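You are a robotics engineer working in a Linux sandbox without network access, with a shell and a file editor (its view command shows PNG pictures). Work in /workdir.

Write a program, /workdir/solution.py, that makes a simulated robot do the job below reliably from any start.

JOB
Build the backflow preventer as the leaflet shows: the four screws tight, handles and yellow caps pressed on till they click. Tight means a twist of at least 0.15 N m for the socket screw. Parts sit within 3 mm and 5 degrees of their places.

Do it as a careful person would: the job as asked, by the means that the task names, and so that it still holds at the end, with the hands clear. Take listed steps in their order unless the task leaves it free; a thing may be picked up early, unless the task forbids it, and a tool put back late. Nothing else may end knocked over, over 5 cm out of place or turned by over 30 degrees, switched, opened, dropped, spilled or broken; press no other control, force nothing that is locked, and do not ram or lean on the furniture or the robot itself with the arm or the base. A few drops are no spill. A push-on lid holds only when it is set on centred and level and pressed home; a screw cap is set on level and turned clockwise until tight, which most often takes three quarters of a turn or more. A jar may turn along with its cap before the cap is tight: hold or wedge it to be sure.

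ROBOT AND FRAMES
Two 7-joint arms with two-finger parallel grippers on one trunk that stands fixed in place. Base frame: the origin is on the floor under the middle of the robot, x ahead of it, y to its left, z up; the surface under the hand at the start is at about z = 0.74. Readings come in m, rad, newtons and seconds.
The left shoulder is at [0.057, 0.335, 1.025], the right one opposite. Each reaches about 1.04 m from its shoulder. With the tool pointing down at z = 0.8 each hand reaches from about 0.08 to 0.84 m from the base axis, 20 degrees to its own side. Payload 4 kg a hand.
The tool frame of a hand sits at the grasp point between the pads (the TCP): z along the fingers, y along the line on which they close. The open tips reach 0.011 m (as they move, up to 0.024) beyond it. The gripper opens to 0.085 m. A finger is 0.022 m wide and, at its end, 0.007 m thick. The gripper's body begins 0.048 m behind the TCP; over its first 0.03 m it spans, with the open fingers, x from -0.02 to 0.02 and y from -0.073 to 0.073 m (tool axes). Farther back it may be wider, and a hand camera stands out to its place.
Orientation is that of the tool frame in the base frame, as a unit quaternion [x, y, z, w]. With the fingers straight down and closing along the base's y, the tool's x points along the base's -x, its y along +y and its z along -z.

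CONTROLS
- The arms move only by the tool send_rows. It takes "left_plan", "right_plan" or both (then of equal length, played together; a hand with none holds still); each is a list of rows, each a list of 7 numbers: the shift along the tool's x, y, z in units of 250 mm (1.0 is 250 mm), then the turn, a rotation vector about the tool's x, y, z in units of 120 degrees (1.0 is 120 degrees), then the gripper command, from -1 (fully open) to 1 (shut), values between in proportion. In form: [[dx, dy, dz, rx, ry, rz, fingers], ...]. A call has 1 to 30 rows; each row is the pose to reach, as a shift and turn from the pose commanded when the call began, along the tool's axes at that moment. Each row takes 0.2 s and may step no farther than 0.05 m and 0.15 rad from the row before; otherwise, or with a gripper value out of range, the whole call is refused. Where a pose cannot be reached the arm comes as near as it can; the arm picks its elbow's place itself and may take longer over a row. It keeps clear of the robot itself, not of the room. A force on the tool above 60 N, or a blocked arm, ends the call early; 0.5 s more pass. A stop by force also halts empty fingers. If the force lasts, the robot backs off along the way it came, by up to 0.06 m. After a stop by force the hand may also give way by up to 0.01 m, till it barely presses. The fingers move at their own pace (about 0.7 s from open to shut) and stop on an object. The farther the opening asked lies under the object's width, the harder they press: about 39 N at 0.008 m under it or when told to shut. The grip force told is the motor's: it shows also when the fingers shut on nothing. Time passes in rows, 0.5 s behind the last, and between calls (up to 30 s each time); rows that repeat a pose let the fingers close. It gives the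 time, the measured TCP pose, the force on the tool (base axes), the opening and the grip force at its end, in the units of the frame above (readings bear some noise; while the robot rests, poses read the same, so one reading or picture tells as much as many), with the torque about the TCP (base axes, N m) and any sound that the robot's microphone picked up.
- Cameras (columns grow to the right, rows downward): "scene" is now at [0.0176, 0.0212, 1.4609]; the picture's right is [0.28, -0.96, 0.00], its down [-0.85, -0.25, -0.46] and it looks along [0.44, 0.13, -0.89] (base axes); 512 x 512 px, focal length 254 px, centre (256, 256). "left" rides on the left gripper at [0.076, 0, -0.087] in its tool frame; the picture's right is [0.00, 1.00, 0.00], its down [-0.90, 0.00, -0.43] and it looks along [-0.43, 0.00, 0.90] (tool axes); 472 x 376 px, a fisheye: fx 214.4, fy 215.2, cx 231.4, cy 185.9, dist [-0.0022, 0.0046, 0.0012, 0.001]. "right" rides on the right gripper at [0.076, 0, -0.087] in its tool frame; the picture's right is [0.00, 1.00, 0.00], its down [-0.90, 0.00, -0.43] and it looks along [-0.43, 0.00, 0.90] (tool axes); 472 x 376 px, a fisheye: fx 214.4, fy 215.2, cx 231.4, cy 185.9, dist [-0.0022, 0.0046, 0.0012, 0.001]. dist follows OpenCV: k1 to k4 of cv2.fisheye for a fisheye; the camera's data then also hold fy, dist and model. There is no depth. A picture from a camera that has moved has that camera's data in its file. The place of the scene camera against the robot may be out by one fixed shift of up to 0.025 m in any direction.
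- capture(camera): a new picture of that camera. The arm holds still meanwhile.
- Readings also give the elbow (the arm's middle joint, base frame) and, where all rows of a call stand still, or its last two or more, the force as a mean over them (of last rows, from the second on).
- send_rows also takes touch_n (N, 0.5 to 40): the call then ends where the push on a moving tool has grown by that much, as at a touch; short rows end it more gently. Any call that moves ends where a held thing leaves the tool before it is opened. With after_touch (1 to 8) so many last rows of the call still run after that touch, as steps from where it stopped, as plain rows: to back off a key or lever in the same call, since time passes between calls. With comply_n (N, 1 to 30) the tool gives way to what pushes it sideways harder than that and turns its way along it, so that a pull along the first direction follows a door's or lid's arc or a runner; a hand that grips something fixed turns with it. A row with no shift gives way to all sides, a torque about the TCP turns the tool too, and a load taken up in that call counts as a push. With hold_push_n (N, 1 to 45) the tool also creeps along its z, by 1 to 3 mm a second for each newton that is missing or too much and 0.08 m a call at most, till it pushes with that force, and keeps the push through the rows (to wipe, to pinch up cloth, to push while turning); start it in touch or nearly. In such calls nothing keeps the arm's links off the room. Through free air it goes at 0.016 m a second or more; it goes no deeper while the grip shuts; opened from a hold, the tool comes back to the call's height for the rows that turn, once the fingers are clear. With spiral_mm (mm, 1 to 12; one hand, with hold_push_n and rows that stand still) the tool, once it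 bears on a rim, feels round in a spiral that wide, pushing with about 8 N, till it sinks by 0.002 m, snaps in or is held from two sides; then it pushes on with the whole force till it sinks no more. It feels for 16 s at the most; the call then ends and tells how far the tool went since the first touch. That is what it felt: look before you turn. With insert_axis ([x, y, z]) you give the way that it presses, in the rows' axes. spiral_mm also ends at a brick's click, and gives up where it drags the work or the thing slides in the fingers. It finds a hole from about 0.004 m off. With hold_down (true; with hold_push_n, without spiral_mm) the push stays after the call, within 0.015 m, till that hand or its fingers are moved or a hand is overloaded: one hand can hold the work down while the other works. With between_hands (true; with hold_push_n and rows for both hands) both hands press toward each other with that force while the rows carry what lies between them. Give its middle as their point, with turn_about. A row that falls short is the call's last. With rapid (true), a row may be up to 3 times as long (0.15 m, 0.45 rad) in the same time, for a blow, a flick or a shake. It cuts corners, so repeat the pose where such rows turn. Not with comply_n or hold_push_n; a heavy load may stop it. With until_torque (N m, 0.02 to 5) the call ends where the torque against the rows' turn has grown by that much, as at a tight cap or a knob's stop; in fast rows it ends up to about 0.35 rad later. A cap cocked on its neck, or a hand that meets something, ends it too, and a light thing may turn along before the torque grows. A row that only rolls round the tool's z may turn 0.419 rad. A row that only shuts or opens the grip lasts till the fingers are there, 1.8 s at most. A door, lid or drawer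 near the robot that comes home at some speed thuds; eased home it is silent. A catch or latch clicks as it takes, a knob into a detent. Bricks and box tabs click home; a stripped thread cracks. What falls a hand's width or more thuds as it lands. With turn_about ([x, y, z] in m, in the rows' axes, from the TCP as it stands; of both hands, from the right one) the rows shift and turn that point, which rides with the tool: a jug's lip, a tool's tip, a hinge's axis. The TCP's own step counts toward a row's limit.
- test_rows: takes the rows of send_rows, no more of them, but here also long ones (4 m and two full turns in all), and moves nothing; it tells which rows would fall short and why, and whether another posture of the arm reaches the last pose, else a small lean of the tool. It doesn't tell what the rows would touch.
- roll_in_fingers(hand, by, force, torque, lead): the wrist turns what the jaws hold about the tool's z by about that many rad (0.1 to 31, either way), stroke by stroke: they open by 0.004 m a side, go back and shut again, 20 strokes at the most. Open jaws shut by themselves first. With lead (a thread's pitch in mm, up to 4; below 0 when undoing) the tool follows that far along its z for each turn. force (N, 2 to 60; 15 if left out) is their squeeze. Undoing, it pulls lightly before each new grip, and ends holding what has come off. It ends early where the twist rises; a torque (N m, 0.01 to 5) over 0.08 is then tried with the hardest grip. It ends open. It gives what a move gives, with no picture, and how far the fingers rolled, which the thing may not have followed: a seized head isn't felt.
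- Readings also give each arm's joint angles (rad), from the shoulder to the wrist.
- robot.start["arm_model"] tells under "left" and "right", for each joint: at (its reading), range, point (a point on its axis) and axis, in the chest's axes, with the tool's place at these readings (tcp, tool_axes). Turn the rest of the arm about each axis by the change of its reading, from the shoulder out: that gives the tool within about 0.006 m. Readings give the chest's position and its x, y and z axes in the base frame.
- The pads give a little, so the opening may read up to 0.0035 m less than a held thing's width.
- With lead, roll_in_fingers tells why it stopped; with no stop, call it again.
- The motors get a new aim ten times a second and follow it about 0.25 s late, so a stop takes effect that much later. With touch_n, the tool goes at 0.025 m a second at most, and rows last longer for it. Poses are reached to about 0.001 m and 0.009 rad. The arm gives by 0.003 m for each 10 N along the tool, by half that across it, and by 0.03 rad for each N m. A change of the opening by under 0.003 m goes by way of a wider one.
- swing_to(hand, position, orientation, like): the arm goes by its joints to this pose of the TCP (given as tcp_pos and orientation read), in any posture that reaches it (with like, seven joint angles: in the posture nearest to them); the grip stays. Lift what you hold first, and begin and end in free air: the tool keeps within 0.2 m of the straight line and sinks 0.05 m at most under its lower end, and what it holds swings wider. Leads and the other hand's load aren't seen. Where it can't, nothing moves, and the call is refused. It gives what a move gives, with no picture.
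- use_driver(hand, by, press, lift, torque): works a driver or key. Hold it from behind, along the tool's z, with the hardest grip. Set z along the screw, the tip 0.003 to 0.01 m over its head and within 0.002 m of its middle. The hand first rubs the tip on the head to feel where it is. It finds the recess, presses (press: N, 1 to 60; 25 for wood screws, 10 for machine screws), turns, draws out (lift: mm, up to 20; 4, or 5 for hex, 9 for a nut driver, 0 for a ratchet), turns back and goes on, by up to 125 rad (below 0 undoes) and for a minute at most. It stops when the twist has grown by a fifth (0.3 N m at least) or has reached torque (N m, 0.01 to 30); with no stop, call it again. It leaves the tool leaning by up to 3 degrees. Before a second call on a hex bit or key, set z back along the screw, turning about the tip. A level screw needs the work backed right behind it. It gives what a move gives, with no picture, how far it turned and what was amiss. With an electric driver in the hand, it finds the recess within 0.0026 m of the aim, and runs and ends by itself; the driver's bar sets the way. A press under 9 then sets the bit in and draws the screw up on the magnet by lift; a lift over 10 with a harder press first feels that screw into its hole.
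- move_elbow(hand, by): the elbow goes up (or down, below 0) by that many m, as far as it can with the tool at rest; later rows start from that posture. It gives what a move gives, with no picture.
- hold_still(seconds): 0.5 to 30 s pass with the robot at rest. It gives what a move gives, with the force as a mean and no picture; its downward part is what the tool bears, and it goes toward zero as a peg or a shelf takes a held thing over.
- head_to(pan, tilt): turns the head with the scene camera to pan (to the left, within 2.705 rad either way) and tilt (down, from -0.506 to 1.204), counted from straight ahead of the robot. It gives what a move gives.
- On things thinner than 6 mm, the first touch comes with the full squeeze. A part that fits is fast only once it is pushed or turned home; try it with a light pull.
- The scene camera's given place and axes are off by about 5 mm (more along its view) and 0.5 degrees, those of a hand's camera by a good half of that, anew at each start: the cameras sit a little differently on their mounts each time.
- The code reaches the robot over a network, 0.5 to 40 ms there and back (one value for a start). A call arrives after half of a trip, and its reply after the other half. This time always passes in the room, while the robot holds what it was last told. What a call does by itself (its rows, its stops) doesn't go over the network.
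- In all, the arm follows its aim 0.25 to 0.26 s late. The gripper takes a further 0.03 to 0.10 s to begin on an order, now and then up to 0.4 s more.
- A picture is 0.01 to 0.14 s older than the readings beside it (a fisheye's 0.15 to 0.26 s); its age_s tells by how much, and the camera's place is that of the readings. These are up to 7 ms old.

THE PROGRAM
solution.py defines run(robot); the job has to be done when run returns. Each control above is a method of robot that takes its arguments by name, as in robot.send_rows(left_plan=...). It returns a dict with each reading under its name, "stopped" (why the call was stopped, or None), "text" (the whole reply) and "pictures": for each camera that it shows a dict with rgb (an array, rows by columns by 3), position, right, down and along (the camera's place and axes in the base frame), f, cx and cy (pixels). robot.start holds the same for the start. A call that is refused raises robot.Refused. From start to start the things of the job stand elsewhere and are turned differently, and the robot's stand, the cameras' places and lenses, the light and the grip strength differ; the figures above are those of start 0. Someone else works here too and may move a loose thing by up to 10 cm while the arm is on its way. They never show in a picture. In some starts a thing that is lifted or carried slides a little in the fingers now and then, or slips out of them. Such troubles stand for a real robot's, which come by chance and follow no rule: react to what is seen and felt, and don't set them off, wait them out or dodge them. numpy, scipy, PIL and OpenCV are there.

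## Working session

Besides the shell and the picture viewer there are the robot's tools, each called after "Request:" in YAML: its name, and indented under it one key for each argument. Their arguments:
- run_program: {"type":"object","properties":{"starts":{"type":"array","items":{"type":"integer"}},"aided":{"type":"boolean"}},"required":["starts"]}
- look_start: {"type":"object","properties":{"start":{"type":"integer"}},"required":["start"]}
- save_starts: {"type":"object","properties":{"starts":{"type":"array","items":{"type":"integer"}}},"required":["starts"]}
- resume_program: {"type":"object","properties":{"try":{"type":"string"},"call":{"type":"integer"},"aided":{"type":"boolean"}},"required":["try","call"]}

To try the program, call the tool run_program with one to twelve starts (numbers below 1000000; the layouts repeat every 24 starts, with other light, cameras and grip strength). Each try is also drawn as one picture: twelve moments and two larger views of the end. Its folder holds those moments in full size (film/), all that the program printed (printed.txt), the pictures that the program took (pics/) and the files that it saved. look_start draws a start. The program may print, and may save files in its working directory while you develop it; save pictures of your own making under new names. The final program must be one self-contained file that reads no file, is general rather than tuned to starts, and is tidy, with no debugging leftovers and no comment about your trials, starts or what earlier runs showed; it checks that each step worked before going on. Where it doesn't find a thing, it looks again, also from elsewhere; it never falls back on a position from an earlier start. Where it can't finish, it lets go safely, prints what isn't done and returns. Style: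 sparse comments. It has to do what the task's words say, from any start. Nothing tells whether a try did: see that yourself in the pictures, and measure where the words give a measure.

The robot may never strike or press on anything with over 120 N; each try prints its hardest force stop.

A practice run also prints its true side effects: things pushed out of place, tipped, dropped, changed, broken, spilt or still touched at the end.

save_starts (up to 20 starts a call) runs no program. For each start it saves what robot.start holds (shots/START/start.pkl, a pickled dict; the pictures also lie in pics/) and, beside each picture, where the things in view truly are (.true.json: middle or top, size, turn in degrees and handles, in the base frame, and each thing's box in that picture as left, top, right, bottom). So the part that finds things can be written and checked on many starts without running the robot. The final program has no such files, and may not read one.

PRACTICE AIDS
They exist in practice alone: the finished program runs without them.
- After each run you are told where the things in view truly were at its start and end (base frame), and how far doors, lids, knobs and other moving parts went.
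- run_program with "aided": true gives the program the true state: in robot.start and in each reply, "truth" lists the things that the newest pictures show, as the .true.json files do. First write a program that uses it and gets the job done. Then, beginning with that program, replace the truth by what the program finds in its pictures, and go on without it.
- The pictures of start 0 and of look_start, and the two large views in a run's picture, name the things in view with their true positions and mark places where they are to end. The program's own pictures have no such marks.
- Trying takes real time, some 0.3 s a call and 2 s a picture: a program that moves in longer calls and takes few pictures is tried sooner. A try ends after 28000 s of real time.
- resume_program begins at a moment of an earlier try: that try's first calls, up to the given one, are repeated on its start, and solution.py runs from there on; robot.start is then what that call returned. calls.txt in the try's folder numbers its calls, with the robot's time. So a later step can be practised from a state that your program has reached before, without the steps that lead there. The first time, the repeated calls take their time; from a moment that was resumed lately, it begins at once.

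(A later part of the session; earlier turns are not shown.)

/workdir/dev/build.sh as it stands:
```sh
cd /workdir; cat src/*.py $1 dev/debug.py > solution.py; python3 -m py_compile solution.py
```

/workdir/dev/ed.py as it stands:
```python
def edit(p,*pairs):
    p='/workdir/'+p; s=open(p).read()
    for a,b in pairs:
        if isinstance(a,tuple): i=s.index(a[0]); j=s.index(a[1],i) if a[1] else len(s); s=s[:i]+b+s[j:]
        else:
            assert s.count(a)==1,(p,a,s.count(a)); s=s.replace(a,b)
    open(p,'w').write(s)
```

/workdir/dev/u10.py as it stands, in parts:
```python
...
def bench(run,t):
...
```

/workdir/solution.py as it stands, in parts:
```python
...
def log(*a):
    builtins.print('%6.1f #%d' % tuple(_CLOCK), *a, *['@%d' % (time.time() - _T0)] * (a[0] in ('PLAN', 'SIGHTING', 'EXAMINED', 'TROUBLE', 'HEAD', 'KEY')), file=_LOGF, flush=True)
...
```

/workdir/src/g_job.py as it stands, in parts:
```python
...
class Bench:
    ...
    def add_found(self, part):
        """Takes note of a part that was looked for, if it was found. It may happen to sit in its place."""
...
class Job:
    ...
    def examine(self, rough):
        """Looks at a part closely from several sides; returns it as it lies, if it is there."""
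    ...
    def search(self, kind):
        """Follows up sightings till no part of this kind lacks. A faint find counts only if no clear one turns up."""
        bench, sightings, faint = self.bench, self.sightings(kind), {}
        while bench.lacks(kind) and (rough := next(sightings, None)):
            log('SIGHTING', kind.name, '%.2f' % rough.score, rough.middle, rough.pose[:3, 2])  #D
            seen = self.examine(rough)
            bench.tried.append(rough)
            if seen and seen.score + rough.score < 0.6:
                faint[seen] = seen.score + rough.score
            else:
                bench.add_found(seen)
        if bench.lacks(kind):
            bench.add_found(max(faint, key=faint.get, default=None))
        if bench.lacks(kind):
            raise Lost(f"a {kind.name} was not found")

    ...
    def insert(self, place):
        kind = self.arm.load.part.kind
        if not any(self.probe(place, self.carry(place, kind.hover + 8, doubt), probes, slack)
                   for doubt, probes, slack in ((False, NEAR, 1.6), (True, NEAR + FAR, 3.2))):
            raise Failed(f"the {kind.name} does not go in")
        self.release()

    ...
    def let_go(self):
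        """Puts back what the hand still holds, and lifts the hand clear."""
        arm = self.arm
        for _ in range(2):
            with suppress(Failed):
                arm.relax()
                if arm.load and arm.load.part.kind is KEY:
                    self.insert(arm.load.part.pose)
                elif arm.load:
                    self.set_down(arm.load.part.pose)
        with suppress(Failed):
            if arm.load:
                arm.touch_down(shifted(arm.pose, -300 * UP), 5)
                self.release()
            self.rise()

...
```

View /workdir/runs/035_start82/film.png

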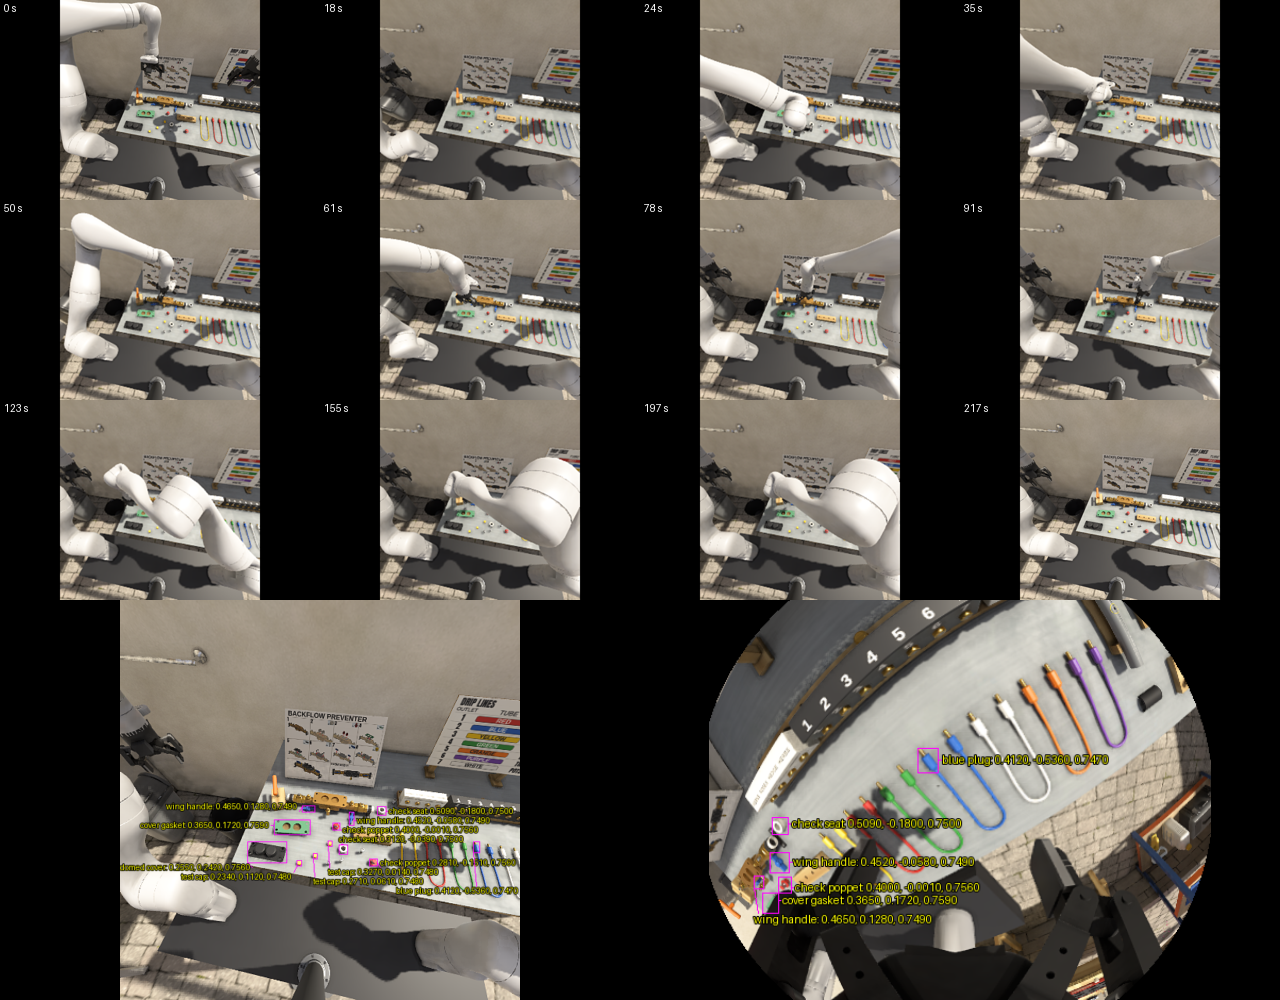

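```bash
cd /workdir && python3 - <<'E'
import sys; sys.path.insert(0,'dev')
from ed import edit
edit('src/g_job.py',
('''            seen = self.examine(rough)
            bench.tried.append(rough)
            if seen and seen.score + rough.score < 0.6:
                faint[seen] = seen.score + rough.score
            else:
                bench.add_found(seen)
''','''            with suppress(Failed):
                seen = self.examine(rough)
                if seen and seen.score + rough.score < 0.6:
                    faint[seen] = seen.score + rough.score
                else:
                    bench.add_found(seen)
            bench.tried.append(rough)
'''))
E
cat > dev/final.sh <<'E'
cd /workdir; cat src/*.py | grep -v '#D$' > solution.py; python3 -m py_compile solution.py
grep -n "[^.a-z_]log(\|globals()\|truth\|open(\|#D" solution.py; awk 'length>120' solution.py; wc -l solution.py
E
bash dev/final.sh; head -22 solution.py; bash dev/build.sh; rm -rf v/src_036; cp -r src v/src_036; grep -B3 -A12 "EXAMINED handle 0\|EXAMINED handle . None" runs/034_start89/log.txt | cut -c1-200 | head -40; grep "PLAN handle" runs/034_start89/log.txt
```

```text
2289 solution.py
"""Builds the backflow preventer. Lengths are in mm, angles in rad, forces in N."""
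import math
from collections import defaultdict
from contextlib import suppress
from copy import copy
from dataclasses import dataclass, replace
from functools import cached_property, lru_cache, partial
from itertools import product, zip_longest

import cv2
import numpy as np
from scipy import ndimage
from scipy.optimize import least_squares, linear_sum_assignment
from scipy.spatial import ConvexHull, KDTree
from scipy.spatial.transform import Rotation

PI = math.pi
UP = np.array([0.0, 0.0, 1.0])
TABLE = 740.0
FLANGE_HEIGHT = 60.0
CRUISE = 150.0
LEAFLET_LEAN = 0.61
1142.8 #494     . capture right
1142.8 #494    sightings
1142.8 #495     . capture right
1142.8 #495 EXAMINED handle 4 None None @1108
1147.7 #496     . send_rows r 7  [314.4 -42.  914.9] gap 85.4 grip 0.1 F [0.2, 0.2, -0.7] T [0.01, 0.01, 0.02] q [ 0.69  0.35 -0.53  2.04  0.69  0.87  1.24] 
1152.2 #497     . send_rows r 20  [ 374.9 -426.6  978. ] gap 85.4 grip 0.0 F [-0.8, -0.3, 0.0] T [0.03, -0.05, 0.0] q [-0.12  0.18  0.15  1.9   0.04  1.14  0.63] 
1154.8 #498     . send_rows r 10  [ 400.2 -579.7  998.6] gap 85.4 grip 0.1 F [-0.3, 0.6, -0.1] T [0.0, 0.0, 0.0] q [-0.34  0.32  0.41  1.65 -0.14  1.2   0.14] 
1157.7 #499     . send_rows l 12  [354.2 233.5 893.2] gap 85.0 grip 0.0 F [0.5, 0.1, 0.1] T [0.0, 0.01, 0.01] q [ 0.29  0.16 -0.09  2.29  0.14  0.56 -0.49] 
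1157.7 #500     . capture left
1159.7 #501     . send_rows l 7  [284.1  71.8 891.7] gap 85.0 grip 0.1 F [0.2, 0.2, 0.5] T [0.03, 0.0, -0.01] q [ 0.8   0.26 -0.19  2.16  0.29  0.66 -1.21] 
1159.7 #502     . capture left
1161.6 #503     . send_rows l 7  [ 281.7 -126.6  894.3] gap 85.0 grip 0.0 F [0.2, 0.1, 0.7] T [0.02, -0.01, 0.0] q [ 1.08  0.59 -0.19  1.59  0.31  0.94 -1.42] 
1161.6 #504     . capture left
1163.3 #505     . send_rows l 6  [ 429.5 -128.4  889.2] gap 85.0 grip 0.0 F [0.1, -0.9, 0.1] T [0.0, 0.03, -0.05] q [ 0.89  0.72 -0.16  1.35  0.32  0.99 -1.16] 
1163.3 #506     . capture left
1165.5 #507     . send_rows l 8  [427.9  71.1 890.2] gap 85.0 grip 0.1 F [-0.4, -0.4, 0.0] T [-0.02, -0.02, -0.01] q [ 0.56  0.43 -0.18  1.9   0.32  0.69 -0.95] 
1019.3 #436 PLAN handle left cost 0.5 tilt 0.00 w 18+14 [-158.2   -59.41  -60.  ] -> [   0. -130.   -3.] tilt 0.00 @1022
1056.5 #459 PLAN handle right cost 13.9 tilt 0.60 w 18+14 [-61.38  -3.53 -60.  ] -> [-215. -135.  -60.] tilt 0.60 @1051
1240.8 #533 PLAN handle left cost 3.3 tilt 0.00 w 18+14 [-187.38 -193.52  -60.  ] -> [ -0. 130.  -3.] tilt 0.00 @1208
```

Request:
run_program:
  starts: [96,97,98,99,100,101,102,103,104,105,106,85]

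```text
start 96: the program ran to its end; ended at 6072 s after 2341 calls; force stops 0; side effects: none; picture: runs/036_start96/film.png
truly, at the start (base frame, m): check seat middle [0.21, -0.011, 0.75], turned -173.0 degrees; check poppet middle [0.279, -0.063, 0.756], turned -110.0 degrees; check seat middle [0.447, 0.202, 0.75], turned -72.0 degrees; check poppet middle [0.249, -0.111, 0.756], turned 81.0 degrees; cover gasket middle [0.354, 0.308, 0.759], turned -86.0 degrees; domed cover middle [0.26, 0.381, 0.756], turned 101.0 degrees; socket screw middle [0.413, 0.276, 0.756], turned 174.0 degrees; socket screw middle [0.477, -0.086, 0.756], turned 16.0 degrees; socket screw middle [0.32, -0.137, 0.756], turned -89.0 degrees; socket screw middle [0.302, -0.181, 0.756], turned -85.0 degrees; wing handle middle [0.444, 0.059, 0.749], turned -75.0 degrees; wing handle middle [0.276, 0.064, 0.749], turned 59.0 degrees; test cap middle [0.434, 0.127, 0.748], turned -11.0 degrees; test cap middle [0.324, 0.179, 0.748], turned 58.0 degrees; test cap middle [0.335, 0.129, 0.748], turned 53.0 degrees; tee hex key middle [0.498, 0.356, 0.808], turned -2.0 degrees
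truly, at the end (base frame, m): check seat middle [0.495, 0.161, 0.8], turned -121.0 degrees; check poppet middle [0.496, 0.161, 0.814], turned -67.0 degrees; check seat middle [0.496, 0.119, 0.8], turned -135.0 degrees; check poppet middle [0.496, 0.119, 0.814], turned 115.0 degrees; cover gasket middle [0.461, 0.168, 0.792], turned -67.0 degrees; domed cover middle [0.26, 0.381, 0.756], turned 101.0 degrees; socket screw middle [0.413, 0.276, 0.756], turned 174.0 degrees; socket screw middle [0.477, -0.086, 0.756], turned 16.0 degrees; wing handle middle [0.444, 0.059, 0.749], turned -75.0 degrees; wing handle middle [0.276, 0.064, 0.749], turned 59.0 degrees; test cap middle [0.434, 0.127, 0.748], turned -11.0 degrees; test cap middle [0.324, 0.179, 0.748], turned 58.0 degrees; test cap middle [0.335, 0.129, 0.748], turned 53.0 degrees; tee hex key middle [0.498, 0.356, 0.808], turned -2.0 degrees; blue plug middle [0.412, -0.436, 0.747], turned -90.0 degrees; green plug middle [0.412, -0.392, 0.747], turned -90.0 degrees
Not done: a gasket was not found. Still to fit: gasket, cover, screw, handle, cap. The screws are not tight.

start 97: the program ran to its end; ended at 1243 s after 552 calls; force stops 0; side effects: none; picture: runs/036_start97/film.png
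truly, at the start (base frame, m): check seat middle [0.407, 0.187, 0.75], turned 128.0 degrees; check poppet middle [0.428, 0.126, 0.756], turned 15.0 degrees; check seat middle [0.303, -0.076, 0.75], turned -61.0 degrees; check poppet middle [0.341, 0.207, 0.756], turned -20.0 degrees; cover gasket middle [0.432, 0.298, 0.759], turned -103.0 degrees; domed cover middle [0.308, 0.333, 0.756], turned -58.0 degrees; socket screw middle [0.38, -0.102, 0.756], turned -109.0 degrees; socket screw middle [0.312, 0.035, 0.756], turned -33.0 degrees; socket screw middle [0.38, 0.134, 0.756], turned 35.0 degrees; wing handle middle [0.314, -0.15, 0.749], turned -9.0 degrees; wing handle middle [0.409, 0.022, 0.749], turned 21.0 degrees; test cap middle [0.304, 0.135, 0.748], turned 57.0 degrees; test cap middle [0.362, -0.03, 0.748], turned -84.0 degrees; test cap middle [0.496, 0.134, 0.748], turned -154.0 degrees; tee hex key middle [0.539, 0.314, 0.808], turned 4.0 degrees; key block middle [0.539, 0.314, 0.761], turned 4.0 degrees
truly, at the end (base frame, m): cover gasket middle [0.545, 0.09, 0.801], turned -90.0 degrees; domed cover middle [0.545, 0.09, 0.819], turned -90.0 degrees; socket screw middle [0.527, 0.032, 0.808], turned -21.0 degrees; socket screw middle [0.527, 0.148, 0.808], turned 12.0 degrees; socket screw middle [0.563, 0.032, 0.808], turned 86.0 degrees; wing handle middle [0.545, 0.22, 0.807], turned -90.0 degrees; wing handle middle [0.545, -0.04, 0.807], turned -90.0 degrees; test cap middle [0.545, 0.0, 0.805], turned 89.0 degrees; test cap middle [0.495, 0.09, 0.805], turned -38.0 degrees; test cap middle [0.545, 0.18, 0.805], turned -33.0 degrees; blue plug middle [0.462, -0.486, 0.747], turned -90.0 degrees; green plug middle [0.461, -0.442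, 0.747], turned -90.0 degrees; green drip tube middle [0.362, -0.418, 0.744]; green plug middle [0.461, -0.394, 0.747], turned -90.0 degrees; tee hex key middle [0.539, 0.314, 0.808], turned 4.0 degrees; red plug middle [0.461, -0.35, 0.747], turned -90.0 degrees

start 98: the program ran to its end; ended at 2090 s after 922 calls; force stops 0; side effects: none; picture: runs/036_start98/film.png
truly, at the start (base frame, m): check seat middle [0.544, -0.141, 0.75], turned 0.0 degrees; check poppet middle [0.647, 0.094, 0.756], turned -47.0 degrees; check seat middle [0.7, -0.245, 0.75], turned -115.0 degrees; check poppet middle [0.682, -0.058, 0.756], turned 82.0 degrees; cover gasket middle [0.63, 0.224, 0.759], turned -101.0 degrees; domed cover middle [0.513, 0.191, 0.756], turned -106.0 degrees; socket screw middle [0.709, 0.116, 0.756], turned -25.0 degrees; socket screw middle [0.694, -0.127, 0.756], turned 87.0 degrees; socket screw middle [0.558, -0.056, 0.756], turned -142.0 degrees; wing handle middle [0.576, 0.013, 0.749], turned 4.0 degrees; wing handle middle [0.57, -0.239, 0.749], turned -133.0 degrees; test cap middle [0.499, -0.285, 0.748], turned -8.0 degrees; test cap middle [0.498, -0.201, 0.748], turned -79.0 degrees; gasket rest middle [0.63, 0.224, 0.749], turned -101.0 degrees; tee hex key middle [0.758, 0.228, 0.808], turned 11.0 degrees; yellow drip tube middle [0.563, -0.334, 0.744]
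truly, at the end (base frame, m): cover gasket middle [0.746, -0.009, 0.801], turned -89.0 degrees; domed cover middle [0.746, -0.009, 0.819], turned -89.0 degrees; socket screw middle [0.727, -0.068, 0.808], turned 132.0 degrees; wing handle middle [0.745, 0.12, 0.807], turned -91.0 degrees; wing handle middle [0.745, -0.14, 0.807], turned -91.0 degrees; test cap middle [0.745, -0.1, 0.805], turned -65.0 degrees; test cap middle [0.695, -0.01, 0.805], turned 106.0 degrees; green drip tube middle [0.563, -0.518, 0.744]; red drip tube middle [0.563, -0.426, 0.744]; blue plug middle [0.662, -0.586, 0.747], turned -90.0 degrees; green plug middle [0.662, -0.542, 0.747], turned -90.0 degrees; green plug middle [0.662, -0.494, 0.747], turned -90.0 degrees; red plug middle [0.662, -0.45, 0.747], turned -90.0 degrees; yellow drip tube middle [0.563, -0.334, 0.744]; red plug middle [0.662, -0.402, 0.747], turned -90.0 degrees; yellow plug middle [0.662, -0.358, 0.747], turned -90.0 degrees

start 99: the program ran to its end; ended at 1192 s after 539 calls; force stops 0; side effects: none; picture: runs/036_start99/film.png
truly, at the start (base frame, m): check seat middle [0.39, 0.177, 0.75], turned 179.0 degrees; check poppet middle [0.339, -0.148, 0.756], turned -7.0 degrees; check seat middle [0.458, 0.013, 0.75], turned -120.0 degrees; check poppet middle [0.46, 0.183, 0.756], turned 125.0 degrees; cover gasket middle [0.475, 0.292, 0.759], turned -89.0 degrees; domed cover middle [0.366, 0.298, 0.756], turned 122.0 degrees; socket screw middle [0.354, 0.108, 0.756], turned 29.0 degrees; socket screw middle [0.403, -0.02, 0.756], turned -110.0 degrees; socket screw middle [0.4, 0.033, 0.756], turned -69.0 degrees; socket screw middle [0.422, -0.175, 0.756], turned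 -83.0 degrees; wing handle middle [0.646, 0.145, 0.749], turned 91.0 degrees; wing handle middle [0.455, 0.086, 0.749], turned 70.0 degrees; test cap middle [0.516, 0.072, 0.748], turned -93.0 degrees; test cap middle [0.538, -0.114, 0.748], turned -131.0 degrees; test cap middle [0.336, 0.013, 0.748], turned -13.0 degrees; tee hex key middle [0.611, 0.342, 0.808], turned -8.0 degrees
truly, at the end (base frame, m): cover gasket middle [0.596, 0.09, 0.801], turned -90.0 degrees; domed cover middle [0.595, 0.089, 0.819], turned 90.0 degrees; socket screw middle [0.613, 0.148, 0.808], turned 9.0 degrees; socket screw middle [0.613, 0.032, 0.808], turned -43.0 degrees; socket screw middle [0.577, 0.032, 0.808], turned -66.0 degrees; socket screw middle [0.577, 0.148, 0.808], turned -13.0 degrees; wing handle middle [0.595, 0.22, 0.807], turned 90.0 degrees; wing handle middle [0.595, -0.04, 0.807], turned 90.0 degrees; test cap middle [0.595, 0.18, 0.805], turned 148.0 degrees; test cap middle [0.545, 0.09, 0.805], turned -115.0 degrees; test cap middle [0.595, 0.0, 0.805], turned -55.0 degrees; blue plug middle [0.512, -0.486, 0.747], turned -90.0 degrees; green drip tube middle [0.412, -0.418, 0.744]; green plug middle [0.511, -0.442, 0.747], turned -90.0 degrees; green plug middle [0.511, -0.394, 0.747], turned -90.0 degrees; tee hex key middle [0.611, 0.342, 0.808], turned -8.0 degrees

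start 100: the program ran to its end; ended at 1425 s after 666 calls; force stops 0; side effects: none; picture: runs/036_start100/film.png
truly, at the start (base frame, m): check seat middle [0.342, -0.029, 0.75], turned -24.0 degrees; check poppet middle [0.508, 0.199, 0.756], turned 39.0 degrees; check seat middle [0.6, 0.126, 0.75], turned 166.0 degrees; check poppet middle [0.447, 0.117, 0.756], turned 11.0 degrees; cover gasket middle [0.45, 0.315, 0.759], turned -123.0 degrees; domed cover middle [0.327, 0.296, 0.756], turned -78.0 degrees; socket screw middle [0.324, 0.109, 0.756], turned 121.0 degrees; socket screw middle [0.352, 0.05, 0.756], turned 137.0 degrees; socket screw middle [0.492, 0.147, 0.756], turned -119.0 degrees; socket screw middle [0.29, -0.12, 0.756], turned 21.0 degrees; wing handle middle [0.282, 0.033, 0.749], turned 115.0 degrees; wing handle middle [0.388, 0.108, 0.749], turned 40.0 degrees; test cap middle [0.399, -0.193, 0.748], turned 173.0 degrees; test cap middle [0.488, -0.019, 0.748], turned -92.0 degrees; test cap middle [0.329, 0.158, 0.748], turned 87.0 degrees; tee hex key middle [0.598, 0.36, 0.808], turned -5.0 degrees
truly, at the end (base frame, m): cover gasket middle [0.544, 0.091, 0.801], turned 90.0 degrees; domed cover middle [0.545, 0.091, 0.819], turned -89.0 degrees; socket screw middle [0.563, 0.032, 0.808], turned 170.0 degrees; socket screw middle [0.527, 0.148, 0.808], turned 176.0 degrees; socket screw middle [0.527, 0.032, 0.808], turned 7.0 degrees; wing handle middle [0.545, 0.22, 0.807], turned 89.0 degrees; wing handle middle [0.545, -0.04, 0.807], turned -90.0 degrees; test cap middle [0.545, 0.18, 0.805], turned 144.0 degrees; test cap middle [0.495, 0.09, 0.805], turned -95.0 degrees; test cap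 middle [0.545, 0.0, 0.805], turned 117.0 degrees; blue plug middle [0.462, -0.486, 0.747], turned -90.0 degrees; green plug middle [0.462, -0.442, 0.747], turned -90.0 degrees; green drip tube middle [0.363, -0.418, 0.744]; green plug middle [0.462, -0.394, 0.747], turned -90.0 degrees; tee hex key middle [0.598, 0.36, 0.808], turned -4.0 degrees; red plug middle [0.462, -0.35, 0.747], turned -90.0 degrees

start 101: the program ran to its end; ended at 1414 s after 671 calls; force stops 0; side effects: none; picture: runs/036_start101/film.png
truly, at the start (base frame, m): check seat middle [0.557, 0.019, 0.75], turned -122.0 degrees; check poppet middle [0.378, -0.202, 0.756], turned -107.0 degrees; check seat middle [0.41, -0.273, 0.75], turned 1.0 degrees; check poppet middle [0.535, -0.262, 0.756], turned 81.0 degrees; cover gasket middle [0.47, 0.14, 0.759], turned -90.0 degrees; domed cover middle [0.348, 0.163, 0.756], turned -58.0 degrees; socket screw middle [0.47, -0.078, 0.756], turned 100.0 degrees; socket screw middle [0.363, -0.257, 0.756], turned -44.0 degrees; socket screw middle [0.608, -0.275, 0.756], turned 48.0 degrees; socket screw middle [0.434, -0.041, 0.756], turned 52.0 degrees; wing handle middle [0.414, -0.098, 0.749], turned -1.0 degrees; wing handle middle [0.539, -0.097, 0.749], turned -152.0 degrees; test cap middle [0.502, 0.008, 0.748], turned 32.0 degrees; test cap middle [0.315, -0.238, 0.748], turned -15.0 degrees; tee hex key middle [0.563, 0.165, 0.808], turned 8.0 degrees; yellow plug middle [0.511, -0.36, 0.747], turned -90.0 degrees
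truly, at the end (base frame, m): cover gasket middle [0.595, -0.059, 0.801], turned -90.0 degrees; domed cover middle [0.594, -0.06, 0.819], turned -90.0 degrees; socket screw middle [0.577, -0.118, 0.808], turned 126.0 degrees; socket screw middle [0.577, -0.002, 0.808], turned -28.0 degrees; socket screw middle [0.613, -0.118, 0.808], turned -27.0 degrees; wing handle middle [0.595, -0.19, 0.807], turned 90.0 degrees; wing handle middle [0.595, 0.07, 0.807], turned -89.0 degrees; test cap middle [0.595, -0.15, 0.805], turned 19.0 degrees; test cap middle [0.545, -0.06, 0.805], turned 0.0 degrees; test cap middle [0.595, 0.03, 0.805], turned -53.0 degrees; green drip tube middle [0.412, -0.568, 0.744]; green plug middle [0.511, -0.592, 0.747], turned -90.0 degrees; green plug middle [0.511, -0.544, 0.747], turned -90.0 degrees; red drip tube middle [0.412, -0.476, 0.744]; blue plug middle [0.512, -0.636, 0.747], turned -90.0 degrees; red plug middle [0.511, -0.5, 0.747], turned -90.0 degrees

start 102: the program ran to its end; ended at 1153 s after 526 calls; force stops 0; side effects: none; picture: runs/036_start102/film.png
truly, at the start (base frame, m): check seat middle [0.433, 0.282, 0.75], turned -66.0 degrees; check poppet middle [0.252, -0.025, 0.756], turned -99.0 degrees; check seat middle [0.24, 0.068, 0.75], turned 149.0 degrees; check poppet middle [0.263, -0.079, 0.756], turned 126.0 degrees; cover gasket middle [0.36, 0.295, 0.759], turned -89.0 degrees; domed cover middle [0.277, 0.281, 0.756], turned -85.0 degrees; socket screw middle [0.328, -0.235, 0.756], turned 2.0 degrees; socket screw middle [0.427, 0.065, 0.756], turned -142.0 degrees; socket screw middle [0.318, 0.072, 0.756], turned 98.0 degrees; socket screw middle [0.317, -0.148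, 0.756], turned -126.0 degrees; wing handle middle [0.403, 0.136, 0.749], turned -174.0 degrees; wing handle middle [0.437, 0.0, 0.749], turned 90.0 degrees; test cap middle [0.47, -0.188, 0.748], turned 160.0 degrees; test cap middle [0.374, 0.031, 0.748], turned -122.0 degrees; test cap middle [0.298, 0.019, 0.748], turned -176.0 degrees; red plug middle [0.412, -0.35, 0.747], turned -90.0 degrees
truly, at the end (base frame, m): cover gasket middle [0.495, 0.09, 0.801], turned -90.0 degrees; domed cover middle [0.495, 0.09, 0.819], turned -90.0 degrees; socket screw middle [0.513, 0.032, 0.808], turned -35.0 degrees; socket screw middle [0.477, 0.148, 0.808], turned -66.0 degrees; socket screw middle [0.477, 0.032, 0.808], turned -104.0 degrees; wing handle middle [0.495, -0.04, 0.807], turned 90.0 degrees; wing handle middle [0.495, 0.22, 0.807], turned 90.0 degrees; test cap middle [0.495, 0.18, 0.805], turned 99.0 degrees; test cap middle [0.495, 0.0, 0.805], turned -164.0 degrees; test cap middle [0.445, 0.09, 0.805], turned -132.0 degrees; blue plug middle [0.412, -0.486, 0.747], turned -90.0 degrees; green plug middle [0.412, -0.442, 0.747], turned -90.0 degrees; green plug middle [0.412, -0.394, 0.747], turned -90.0 degrees; green drip tube middle [0.313, -0.418, 0.744]; red plug middle [0.412, -0.35, 0.747], turned -90.0 degrees; tee hex key middle [0.6, 0.33, 0.808], turned -18.0 degrees

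start 103: the program ran to its end; ended at 1230 s after 563 calls; force stops 0; side effects: none; picture: runs/036_start103/film.png
truly, at the start (base frame, m): check seat middle [0.392, 0.001, 0.75], turned -31.0 degrees; check poppet middle [0.392, 0.064, 0.756], turned -88.0 degrees; check seat middle [0.49, 0.081, 0.75], turned -53.0 degrees; check poppet middle [0.323, 0.006, 0.756], turned -64.0 degrees; cover gasket middle [0.458, 0.268, 0.759], turned -90.0 degrees; domed cover middle [0.362, 0.344, 0.756], turned -74.0 degrees; socket screw middle [0.526, 0.186, 0.756], turned 68.0 degrees; socket screw middle [0.495, 0.161, 0.756], turned 83.0 degrees; socket screw middle [0.549, 0.077, 0.756], turned -45.0 degrees; socket screw middle [0.616, -0.098, 0.756], turned -129.0 degrees; wing handle middle [0.322, 0.073, 0.749], turned -76.0 degrees; wing handle middle [0.422, -0.079, 0.749], turned 101.0 degrees; test cap middle [0.324, -0.07, 0.748], turned -58.0 degrees; test cap middle [0.535, 0.262, 0.748], turned 69.0 degrees; test cap middle [0.33, -0.199, 0.748], turned -88.0 degrees; yellow plug middle [0.512, -0.208, 0.747], turned -90.0 degrees
truly, at the end (base frame, m): cover gasket middle [0.595, 0.14, 0.801], turned -90.0 degrees; domed cover middle [0.595, 0.14, 0.819], turned -90.0 degrees; socket screw middle [0.577, 0.198, 0.808], turned 50.0 degrees; socket screw middle [0.613, 0.082, 0.808], turned -72.0 degrees; socket screw middle [0.577, 0.082, 0.808], turned -102.0 degrees; wing handle middle [0.595, 0.27, 0.807], turned -89.0 degrees; wing handle middle [0.595, 0.01, 0.807], turned 90.0 degrees; test cap middle [0.595, 0.05, 0.805], turned -88.0 degrees; test cap middle [0.545, 0.14, 0.805], turned -106.0 degrees; tee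 hex key middle [0.561, 0.413, 0.808], turned -3.0 degrees; blue plug middle [0.512, -0.436, 0.747], turned -90.0 degrees; key block middle [0.561, 0.413, 0.761], turned -3.0 degrees; green drip tube middle [0.413, -0.368, 0.744]; green plug middle [0.512, -0.392, 0.747], turned -90.0 degrees; green plug middle [0.512, -0.344, 0.747], turned -90.0 degrees; rubber patch middle [0.385, -0.845, 0.748], turned -90.0 degrees

start 104: the program ran to its end; ended at 1349 s after 581 calls; force stops 0; side effects: none; picture: runs/036_start104/film.png
truly, at the start (base frame, m): check seat middle [0.406, 0.021, 0.75], turned -15.0 degrees; check poppet middle [0.311, -0.101, 0.756], turned 120.0 degrees; check seat middle [0.313, -0.024, 0.75], turned -109.0 degrees; check poppet middle [0.491, -0.044, 0.756], turned -147.0 degrees; cover gasket middle [0.411, 0.241, 0.759], turned -86.0 degrees; domed cover middle [0.308, 0.208, 0.756], turned -108.0 degrees; socket screw middle [0.497, 0.128, 0.756], turned 108.0 degrees; socket screw middle [0.413, 0.139, 0.756], turned 45.0 degrees; socket screw middle [0.36, 0.067, 0.756], turned 56.0 degrees; socket screw middle [0.484, -0.098, 0.756], turned 132.0 degrees; wing handle middle [0.478, 0.184, 0.749], turned -98.0 degrees; wing handle middle [0.537, -0.228, 0.749], turned 112.0 degrees; test cap middle [0.46, 0.045, 0.748], turned 80.0 degrees; test cap middle [0.341, -0.185, 0.748], turned 31.0 degrees; test cap middle [0.499, 0.018, 0.748], turned -58.0 degrees; tee hex key middle [0.607, 0.275, 0.808], turned 12.0 degrees
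truly, at the end (base frame, m): cover gasket middle [0.546, 0.04, 0.801], turned -90.0 degrees; domed cover middle [0.545, 0.04, 0.819], turned -90.0 degrees; socket screw middle [0.527, 0.098, 0.808], turned 81.0 degrees; socket screw middle [0.527, -0.018, 0.808], turned 50.0 degrees; socket screw middle [0.563, -0.018, 0.808], turned -156.0 degrees; wing handle middle [0.545, -0.09, 0.807], turned -89.0 degrees; wing handle middle [0.545, 0.17, 0.807], turned -90.0 degrees; test cap middle [0.495, 0.04, 0.805], turned 91.0 degrees; test cap middle [0.545, -0.05, 0.805], turned -57.0 degrees; blue plug middle [0.462, -0.536, 0.747], turned -90.0 degrees; green plug middle [0.462, -0.492, 0.747], turned -90.0 degrees; green drip tube middle [0.363, -0.468, 0.744]; green plug middle [0.462, -0.444, 0.747], turned -90.0 degrees; red plug middle [0.462, -0.4, 0.747], turned -90.0 degrees; red drip tube middle [0.363, -0.376, 0.744]; red plug middle [0.462, -0.352, 0.747], turned -90.0 degrees

start 105: the program ran to its end; ended at 1348 s after 618 calls; force stops 0; side effects: none; picture: runs/036_start105/film.png
truly, at the start (base frame, m): check seat middle [0.562, 0.032, 0.75], turned 158.0 degrees; check poppet middle [0.427, -0.074, 0.756], turned 167.0 degrees; check seat middle [0.363, -0.195, 0.75], turned -128.0 degrees; cover gasket middle [0.471, 0.141, 0.759], turned -91.0 degrees; domed cover middle [0.375, 0.156, 0.756], turned -100.0 degrees; socket screw middle [0.481, -0.06, 0.756], turned 149.0 degrees; socket screw middle [0.404, 0.004, 0.756], turned 151.0 degrees; socket screw middle [0.486, 0.044, 0.756], turned -95.0 degrees; socket screw middle [0.438, 0.045, 0.756], turned -75.0 degrees; wing handle middle [0.354, -0.292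, 0.749], turned -178.0 degrees; wing handle middle [0.425, -0.285, 0.749], turned 84.0 degrees; test cap middle [0.374, -0.05, 0.748], turned -159.0 degrees; test cap middle [0.559, -0.075, 0.748], turned 64.0 degrees; test cap middle [0.46, 0.002, 0.748], turned -64.0 degrees; tee hex key middle [0.589, 0.174, 0.808], turned -17.0 degrees; screw block middle [0.48, -0.245, 0.753], turned -90.0 degrees
truly, at the end (base frame, m): cover gasket middle [0.596, -0.06, 0.801], turned -90.0 degrees; domed cover middle [0.595, -0.06, 0.819], turned -90.0 degrees; socket screw middle [0.577, -0.118, 0.808], turned 175.0 degrees; socket screw middle [0.613, -0.118, 0.808], turned 66.0 degrees; socket screw middle [0.577, -0.002, 0.808], turned -19.0 degrees; wing handle middle [0.595, 0.07, 0.807], turned 89.0 degrees; wing handle middle [0.595, -0.19, 0.807], turned 90.0 degrees; test cap middle [0.595, -0.15, 0.805], turned -125.0 degrees; test cap middle [0.595, 0.03, 0.805], turned 125.0 degrees; test cap middle [0.545, -0.06, 0.805], turned -108.0 degrees; green drip tube middle [0.413, -0.568, 0.744]; green plug middle [0.512, -0.592, 0.747], turned -90.0 degrees; red drip tube middle [0.413, -0.476, 0.744]; green plug middle [0.512, -0.544, 0.747], turned -90.0 degrees; blue plug middle [0.512, -0.636, 0.747], turned -90.0 degrees; red plug middle [0.512, -0.5, 0.747], turned -90.0 degrees

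start 106: the program ran to its end; ended at 1326 s after 592 calls; force stops 0; side effects: none; picture: runs/036_start106/film.png
truly, at the start (base frame, m): check seat middle [0.509, -0.18, 0.75], turned -149.0 degrees; check poppet middle [0.4, -0.001, 0.756], turned -160.0 degrees; check seat middle [0.312, -0.039, 0.75], turned -72.0 degrees; check poppet middle [0.281, -0.151, 0.756], turned 146.0 degrees; cover gasket middle [0.365, 0.172, 0.759], turned -84.0 degrees; domed cover middle [0.255, 0.242, 0.756], turned -90.0 degrees; socket screw middle [0.249, 0.006, 0.756], turned -56.0 degrees; socket screw middle [0.266, -0.036, 0.756], turned 32.0 degrees; socket screw middle [0.315, -0.108, 0.756], turned -60.0 degrees; socket screw middle [0.56, -0.231, 0.756], turned 177.0 degrees; wing handle middle [0.465, 0.128, 0.749], turned -73.0 degrees; wing handle middle [0.452, -0.058, 0.749], turned 176.0 degrees; test cap middle [0.327, 0.014, 0.748], turned -119.0 degrees; test cap middle [0.234, 0.112, 0.748], turned -94.0 degrees; test cap middle [0.271, 0.061, 0.748], turned -112.0 degrees; tee hex key middle [0.484, 0.261, 0.808], turned 20.0 degrees
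truly, at the end (base frame, m): cover gasket middle [0.494, 0.04, 0.801], turned -90.0 degrees; domed cover middle [0.495, 0.04, 0.819], turned -90.0 degrees; socket screw middle [0.513, 0.098, 0.808], turned -61.0 degrees; socket screw middle [0.513, -0.018, 0.808], turned 57.0 degrees; socket screw middle [0.477, 0.098, 0.808], turned -78.0 degrees; socket screw middle [0.477, -0.018, 0.808], turned -172.0 degrees; wing handle middle [0.495, 0.17, 0.807], turned 91.0 degrees; wing handle middle [0.495, -0.09, 0.807], turned 91.0 degrees; test cap middle [0.495, -0.05, 0.805], turned -79.0 degrees; test cap middle [0.445, 0.04, 0.805], turned -171.0 degrees; blue plug middle [0.412, -0.536, 0.747], turned -90.0 degrees; green plug middle [0.412, -0.492, 0.747], turned -90.0 degrees; green plug middle [0.412, -0.444, 0.747], turned -90.0 degrees; green drip tube middle [0.313, -0.468, 0.744]; red plug middle [0.412, -0.4, 0.747], turned -90.0 degrees; red drip tube middle [0.313, -0.376, 0.744]

start 85: the program ran to its end; ended at 1533 s after 734 calls; force stops 0; side effects: none; picture: runs/036_start85/film.png
truly, at the start (base frame, m): check seat middle [0.392, -0.124, 0.75], turned -107.0 degrees; check poppet middle [0.417, 0.044, 0.756], turned 163.0 degrees; check seat middle [0.491, 0.033, 0.75], turned 77.0 degrees; check poppet middle [0.364, 0.078, 0.756], turned -90.0 degrees; cover gasket middle [0.511, 0.278, 0.759], turned -91.0 degrees; domed cover middle [0.376, 0.271, 0.756], turned -95.0 degrees; socket screw middle [0.458, 0.176, 0.756], turned 156.0 degrees; socket screw middle [0.512, 0.143, 0.756], turned 19.0 degrees; socket screw middle [0.5, 0.095, 0.756], turned 132.0 degrees; socket screw middle [0.467, -0.024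, 0.756], turned 23.0 degrees; wing handle middle [0.563, -0.186, 0.749], turned 15.0 degrees; wing handle middle [0.415, 0.125, 0.749], turned -90.0 degrees; test cap middle [0.347, -0.055, 0.748], turned 162.0 degrees; test cap middle [0.403, -0.031, 0.748], turned -159.0 degrees; test cap middle [0.434, -0.205, 0.748], turned -143.0 degrees; yellow plug middle [0.511, -0.26, 0.747], turned -90.0 degrees
truly, at the end (base frame, m): cover gasket middle [0.594, 0.04, 0.801], turned -90.0 degrees; domed cover middle [0.594, 0.04, 0.819], turned -90.0 degrees; socket screw middle [0.613, -0.018, 0.808], turned -155.0 degrees; socket screw middle [0.577, -0.018, 0.808], turned 142.0 degrees; socket screw middle [0.577, 0.098, 0.808], turned 60.0 degrees; wing handle middle [0.595, -0.09, 0.807], turned 90.0 degrees; wing handle middle [0.595, 0.17, 0.807], turned -90.0 degrees; test cap middle [0.545, 0.04, 0.805], turned 146.0 degrees; test cap middle [0.595, -0.05, 0.805], turned 142.0 degrees; blue plug middle [0.512, -0.536, 0.747], turned -90.0 degrees; green drip tube middle [0.412, -0.468, 0.744]; green plug middle [0.511, -0.492, 0.747], turned -90.0 degrees; green plug middle [0.511, -0.444, 0.747], turned -90.0 degrees; red drip tube middle [0.412, -0.376, 0.744]; red plug middle [0.511, -0.4, 0.747], turned -90.0 degrees; red plug middle [0.511, -0.352, 0.747], turned -90.0 degrees
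```

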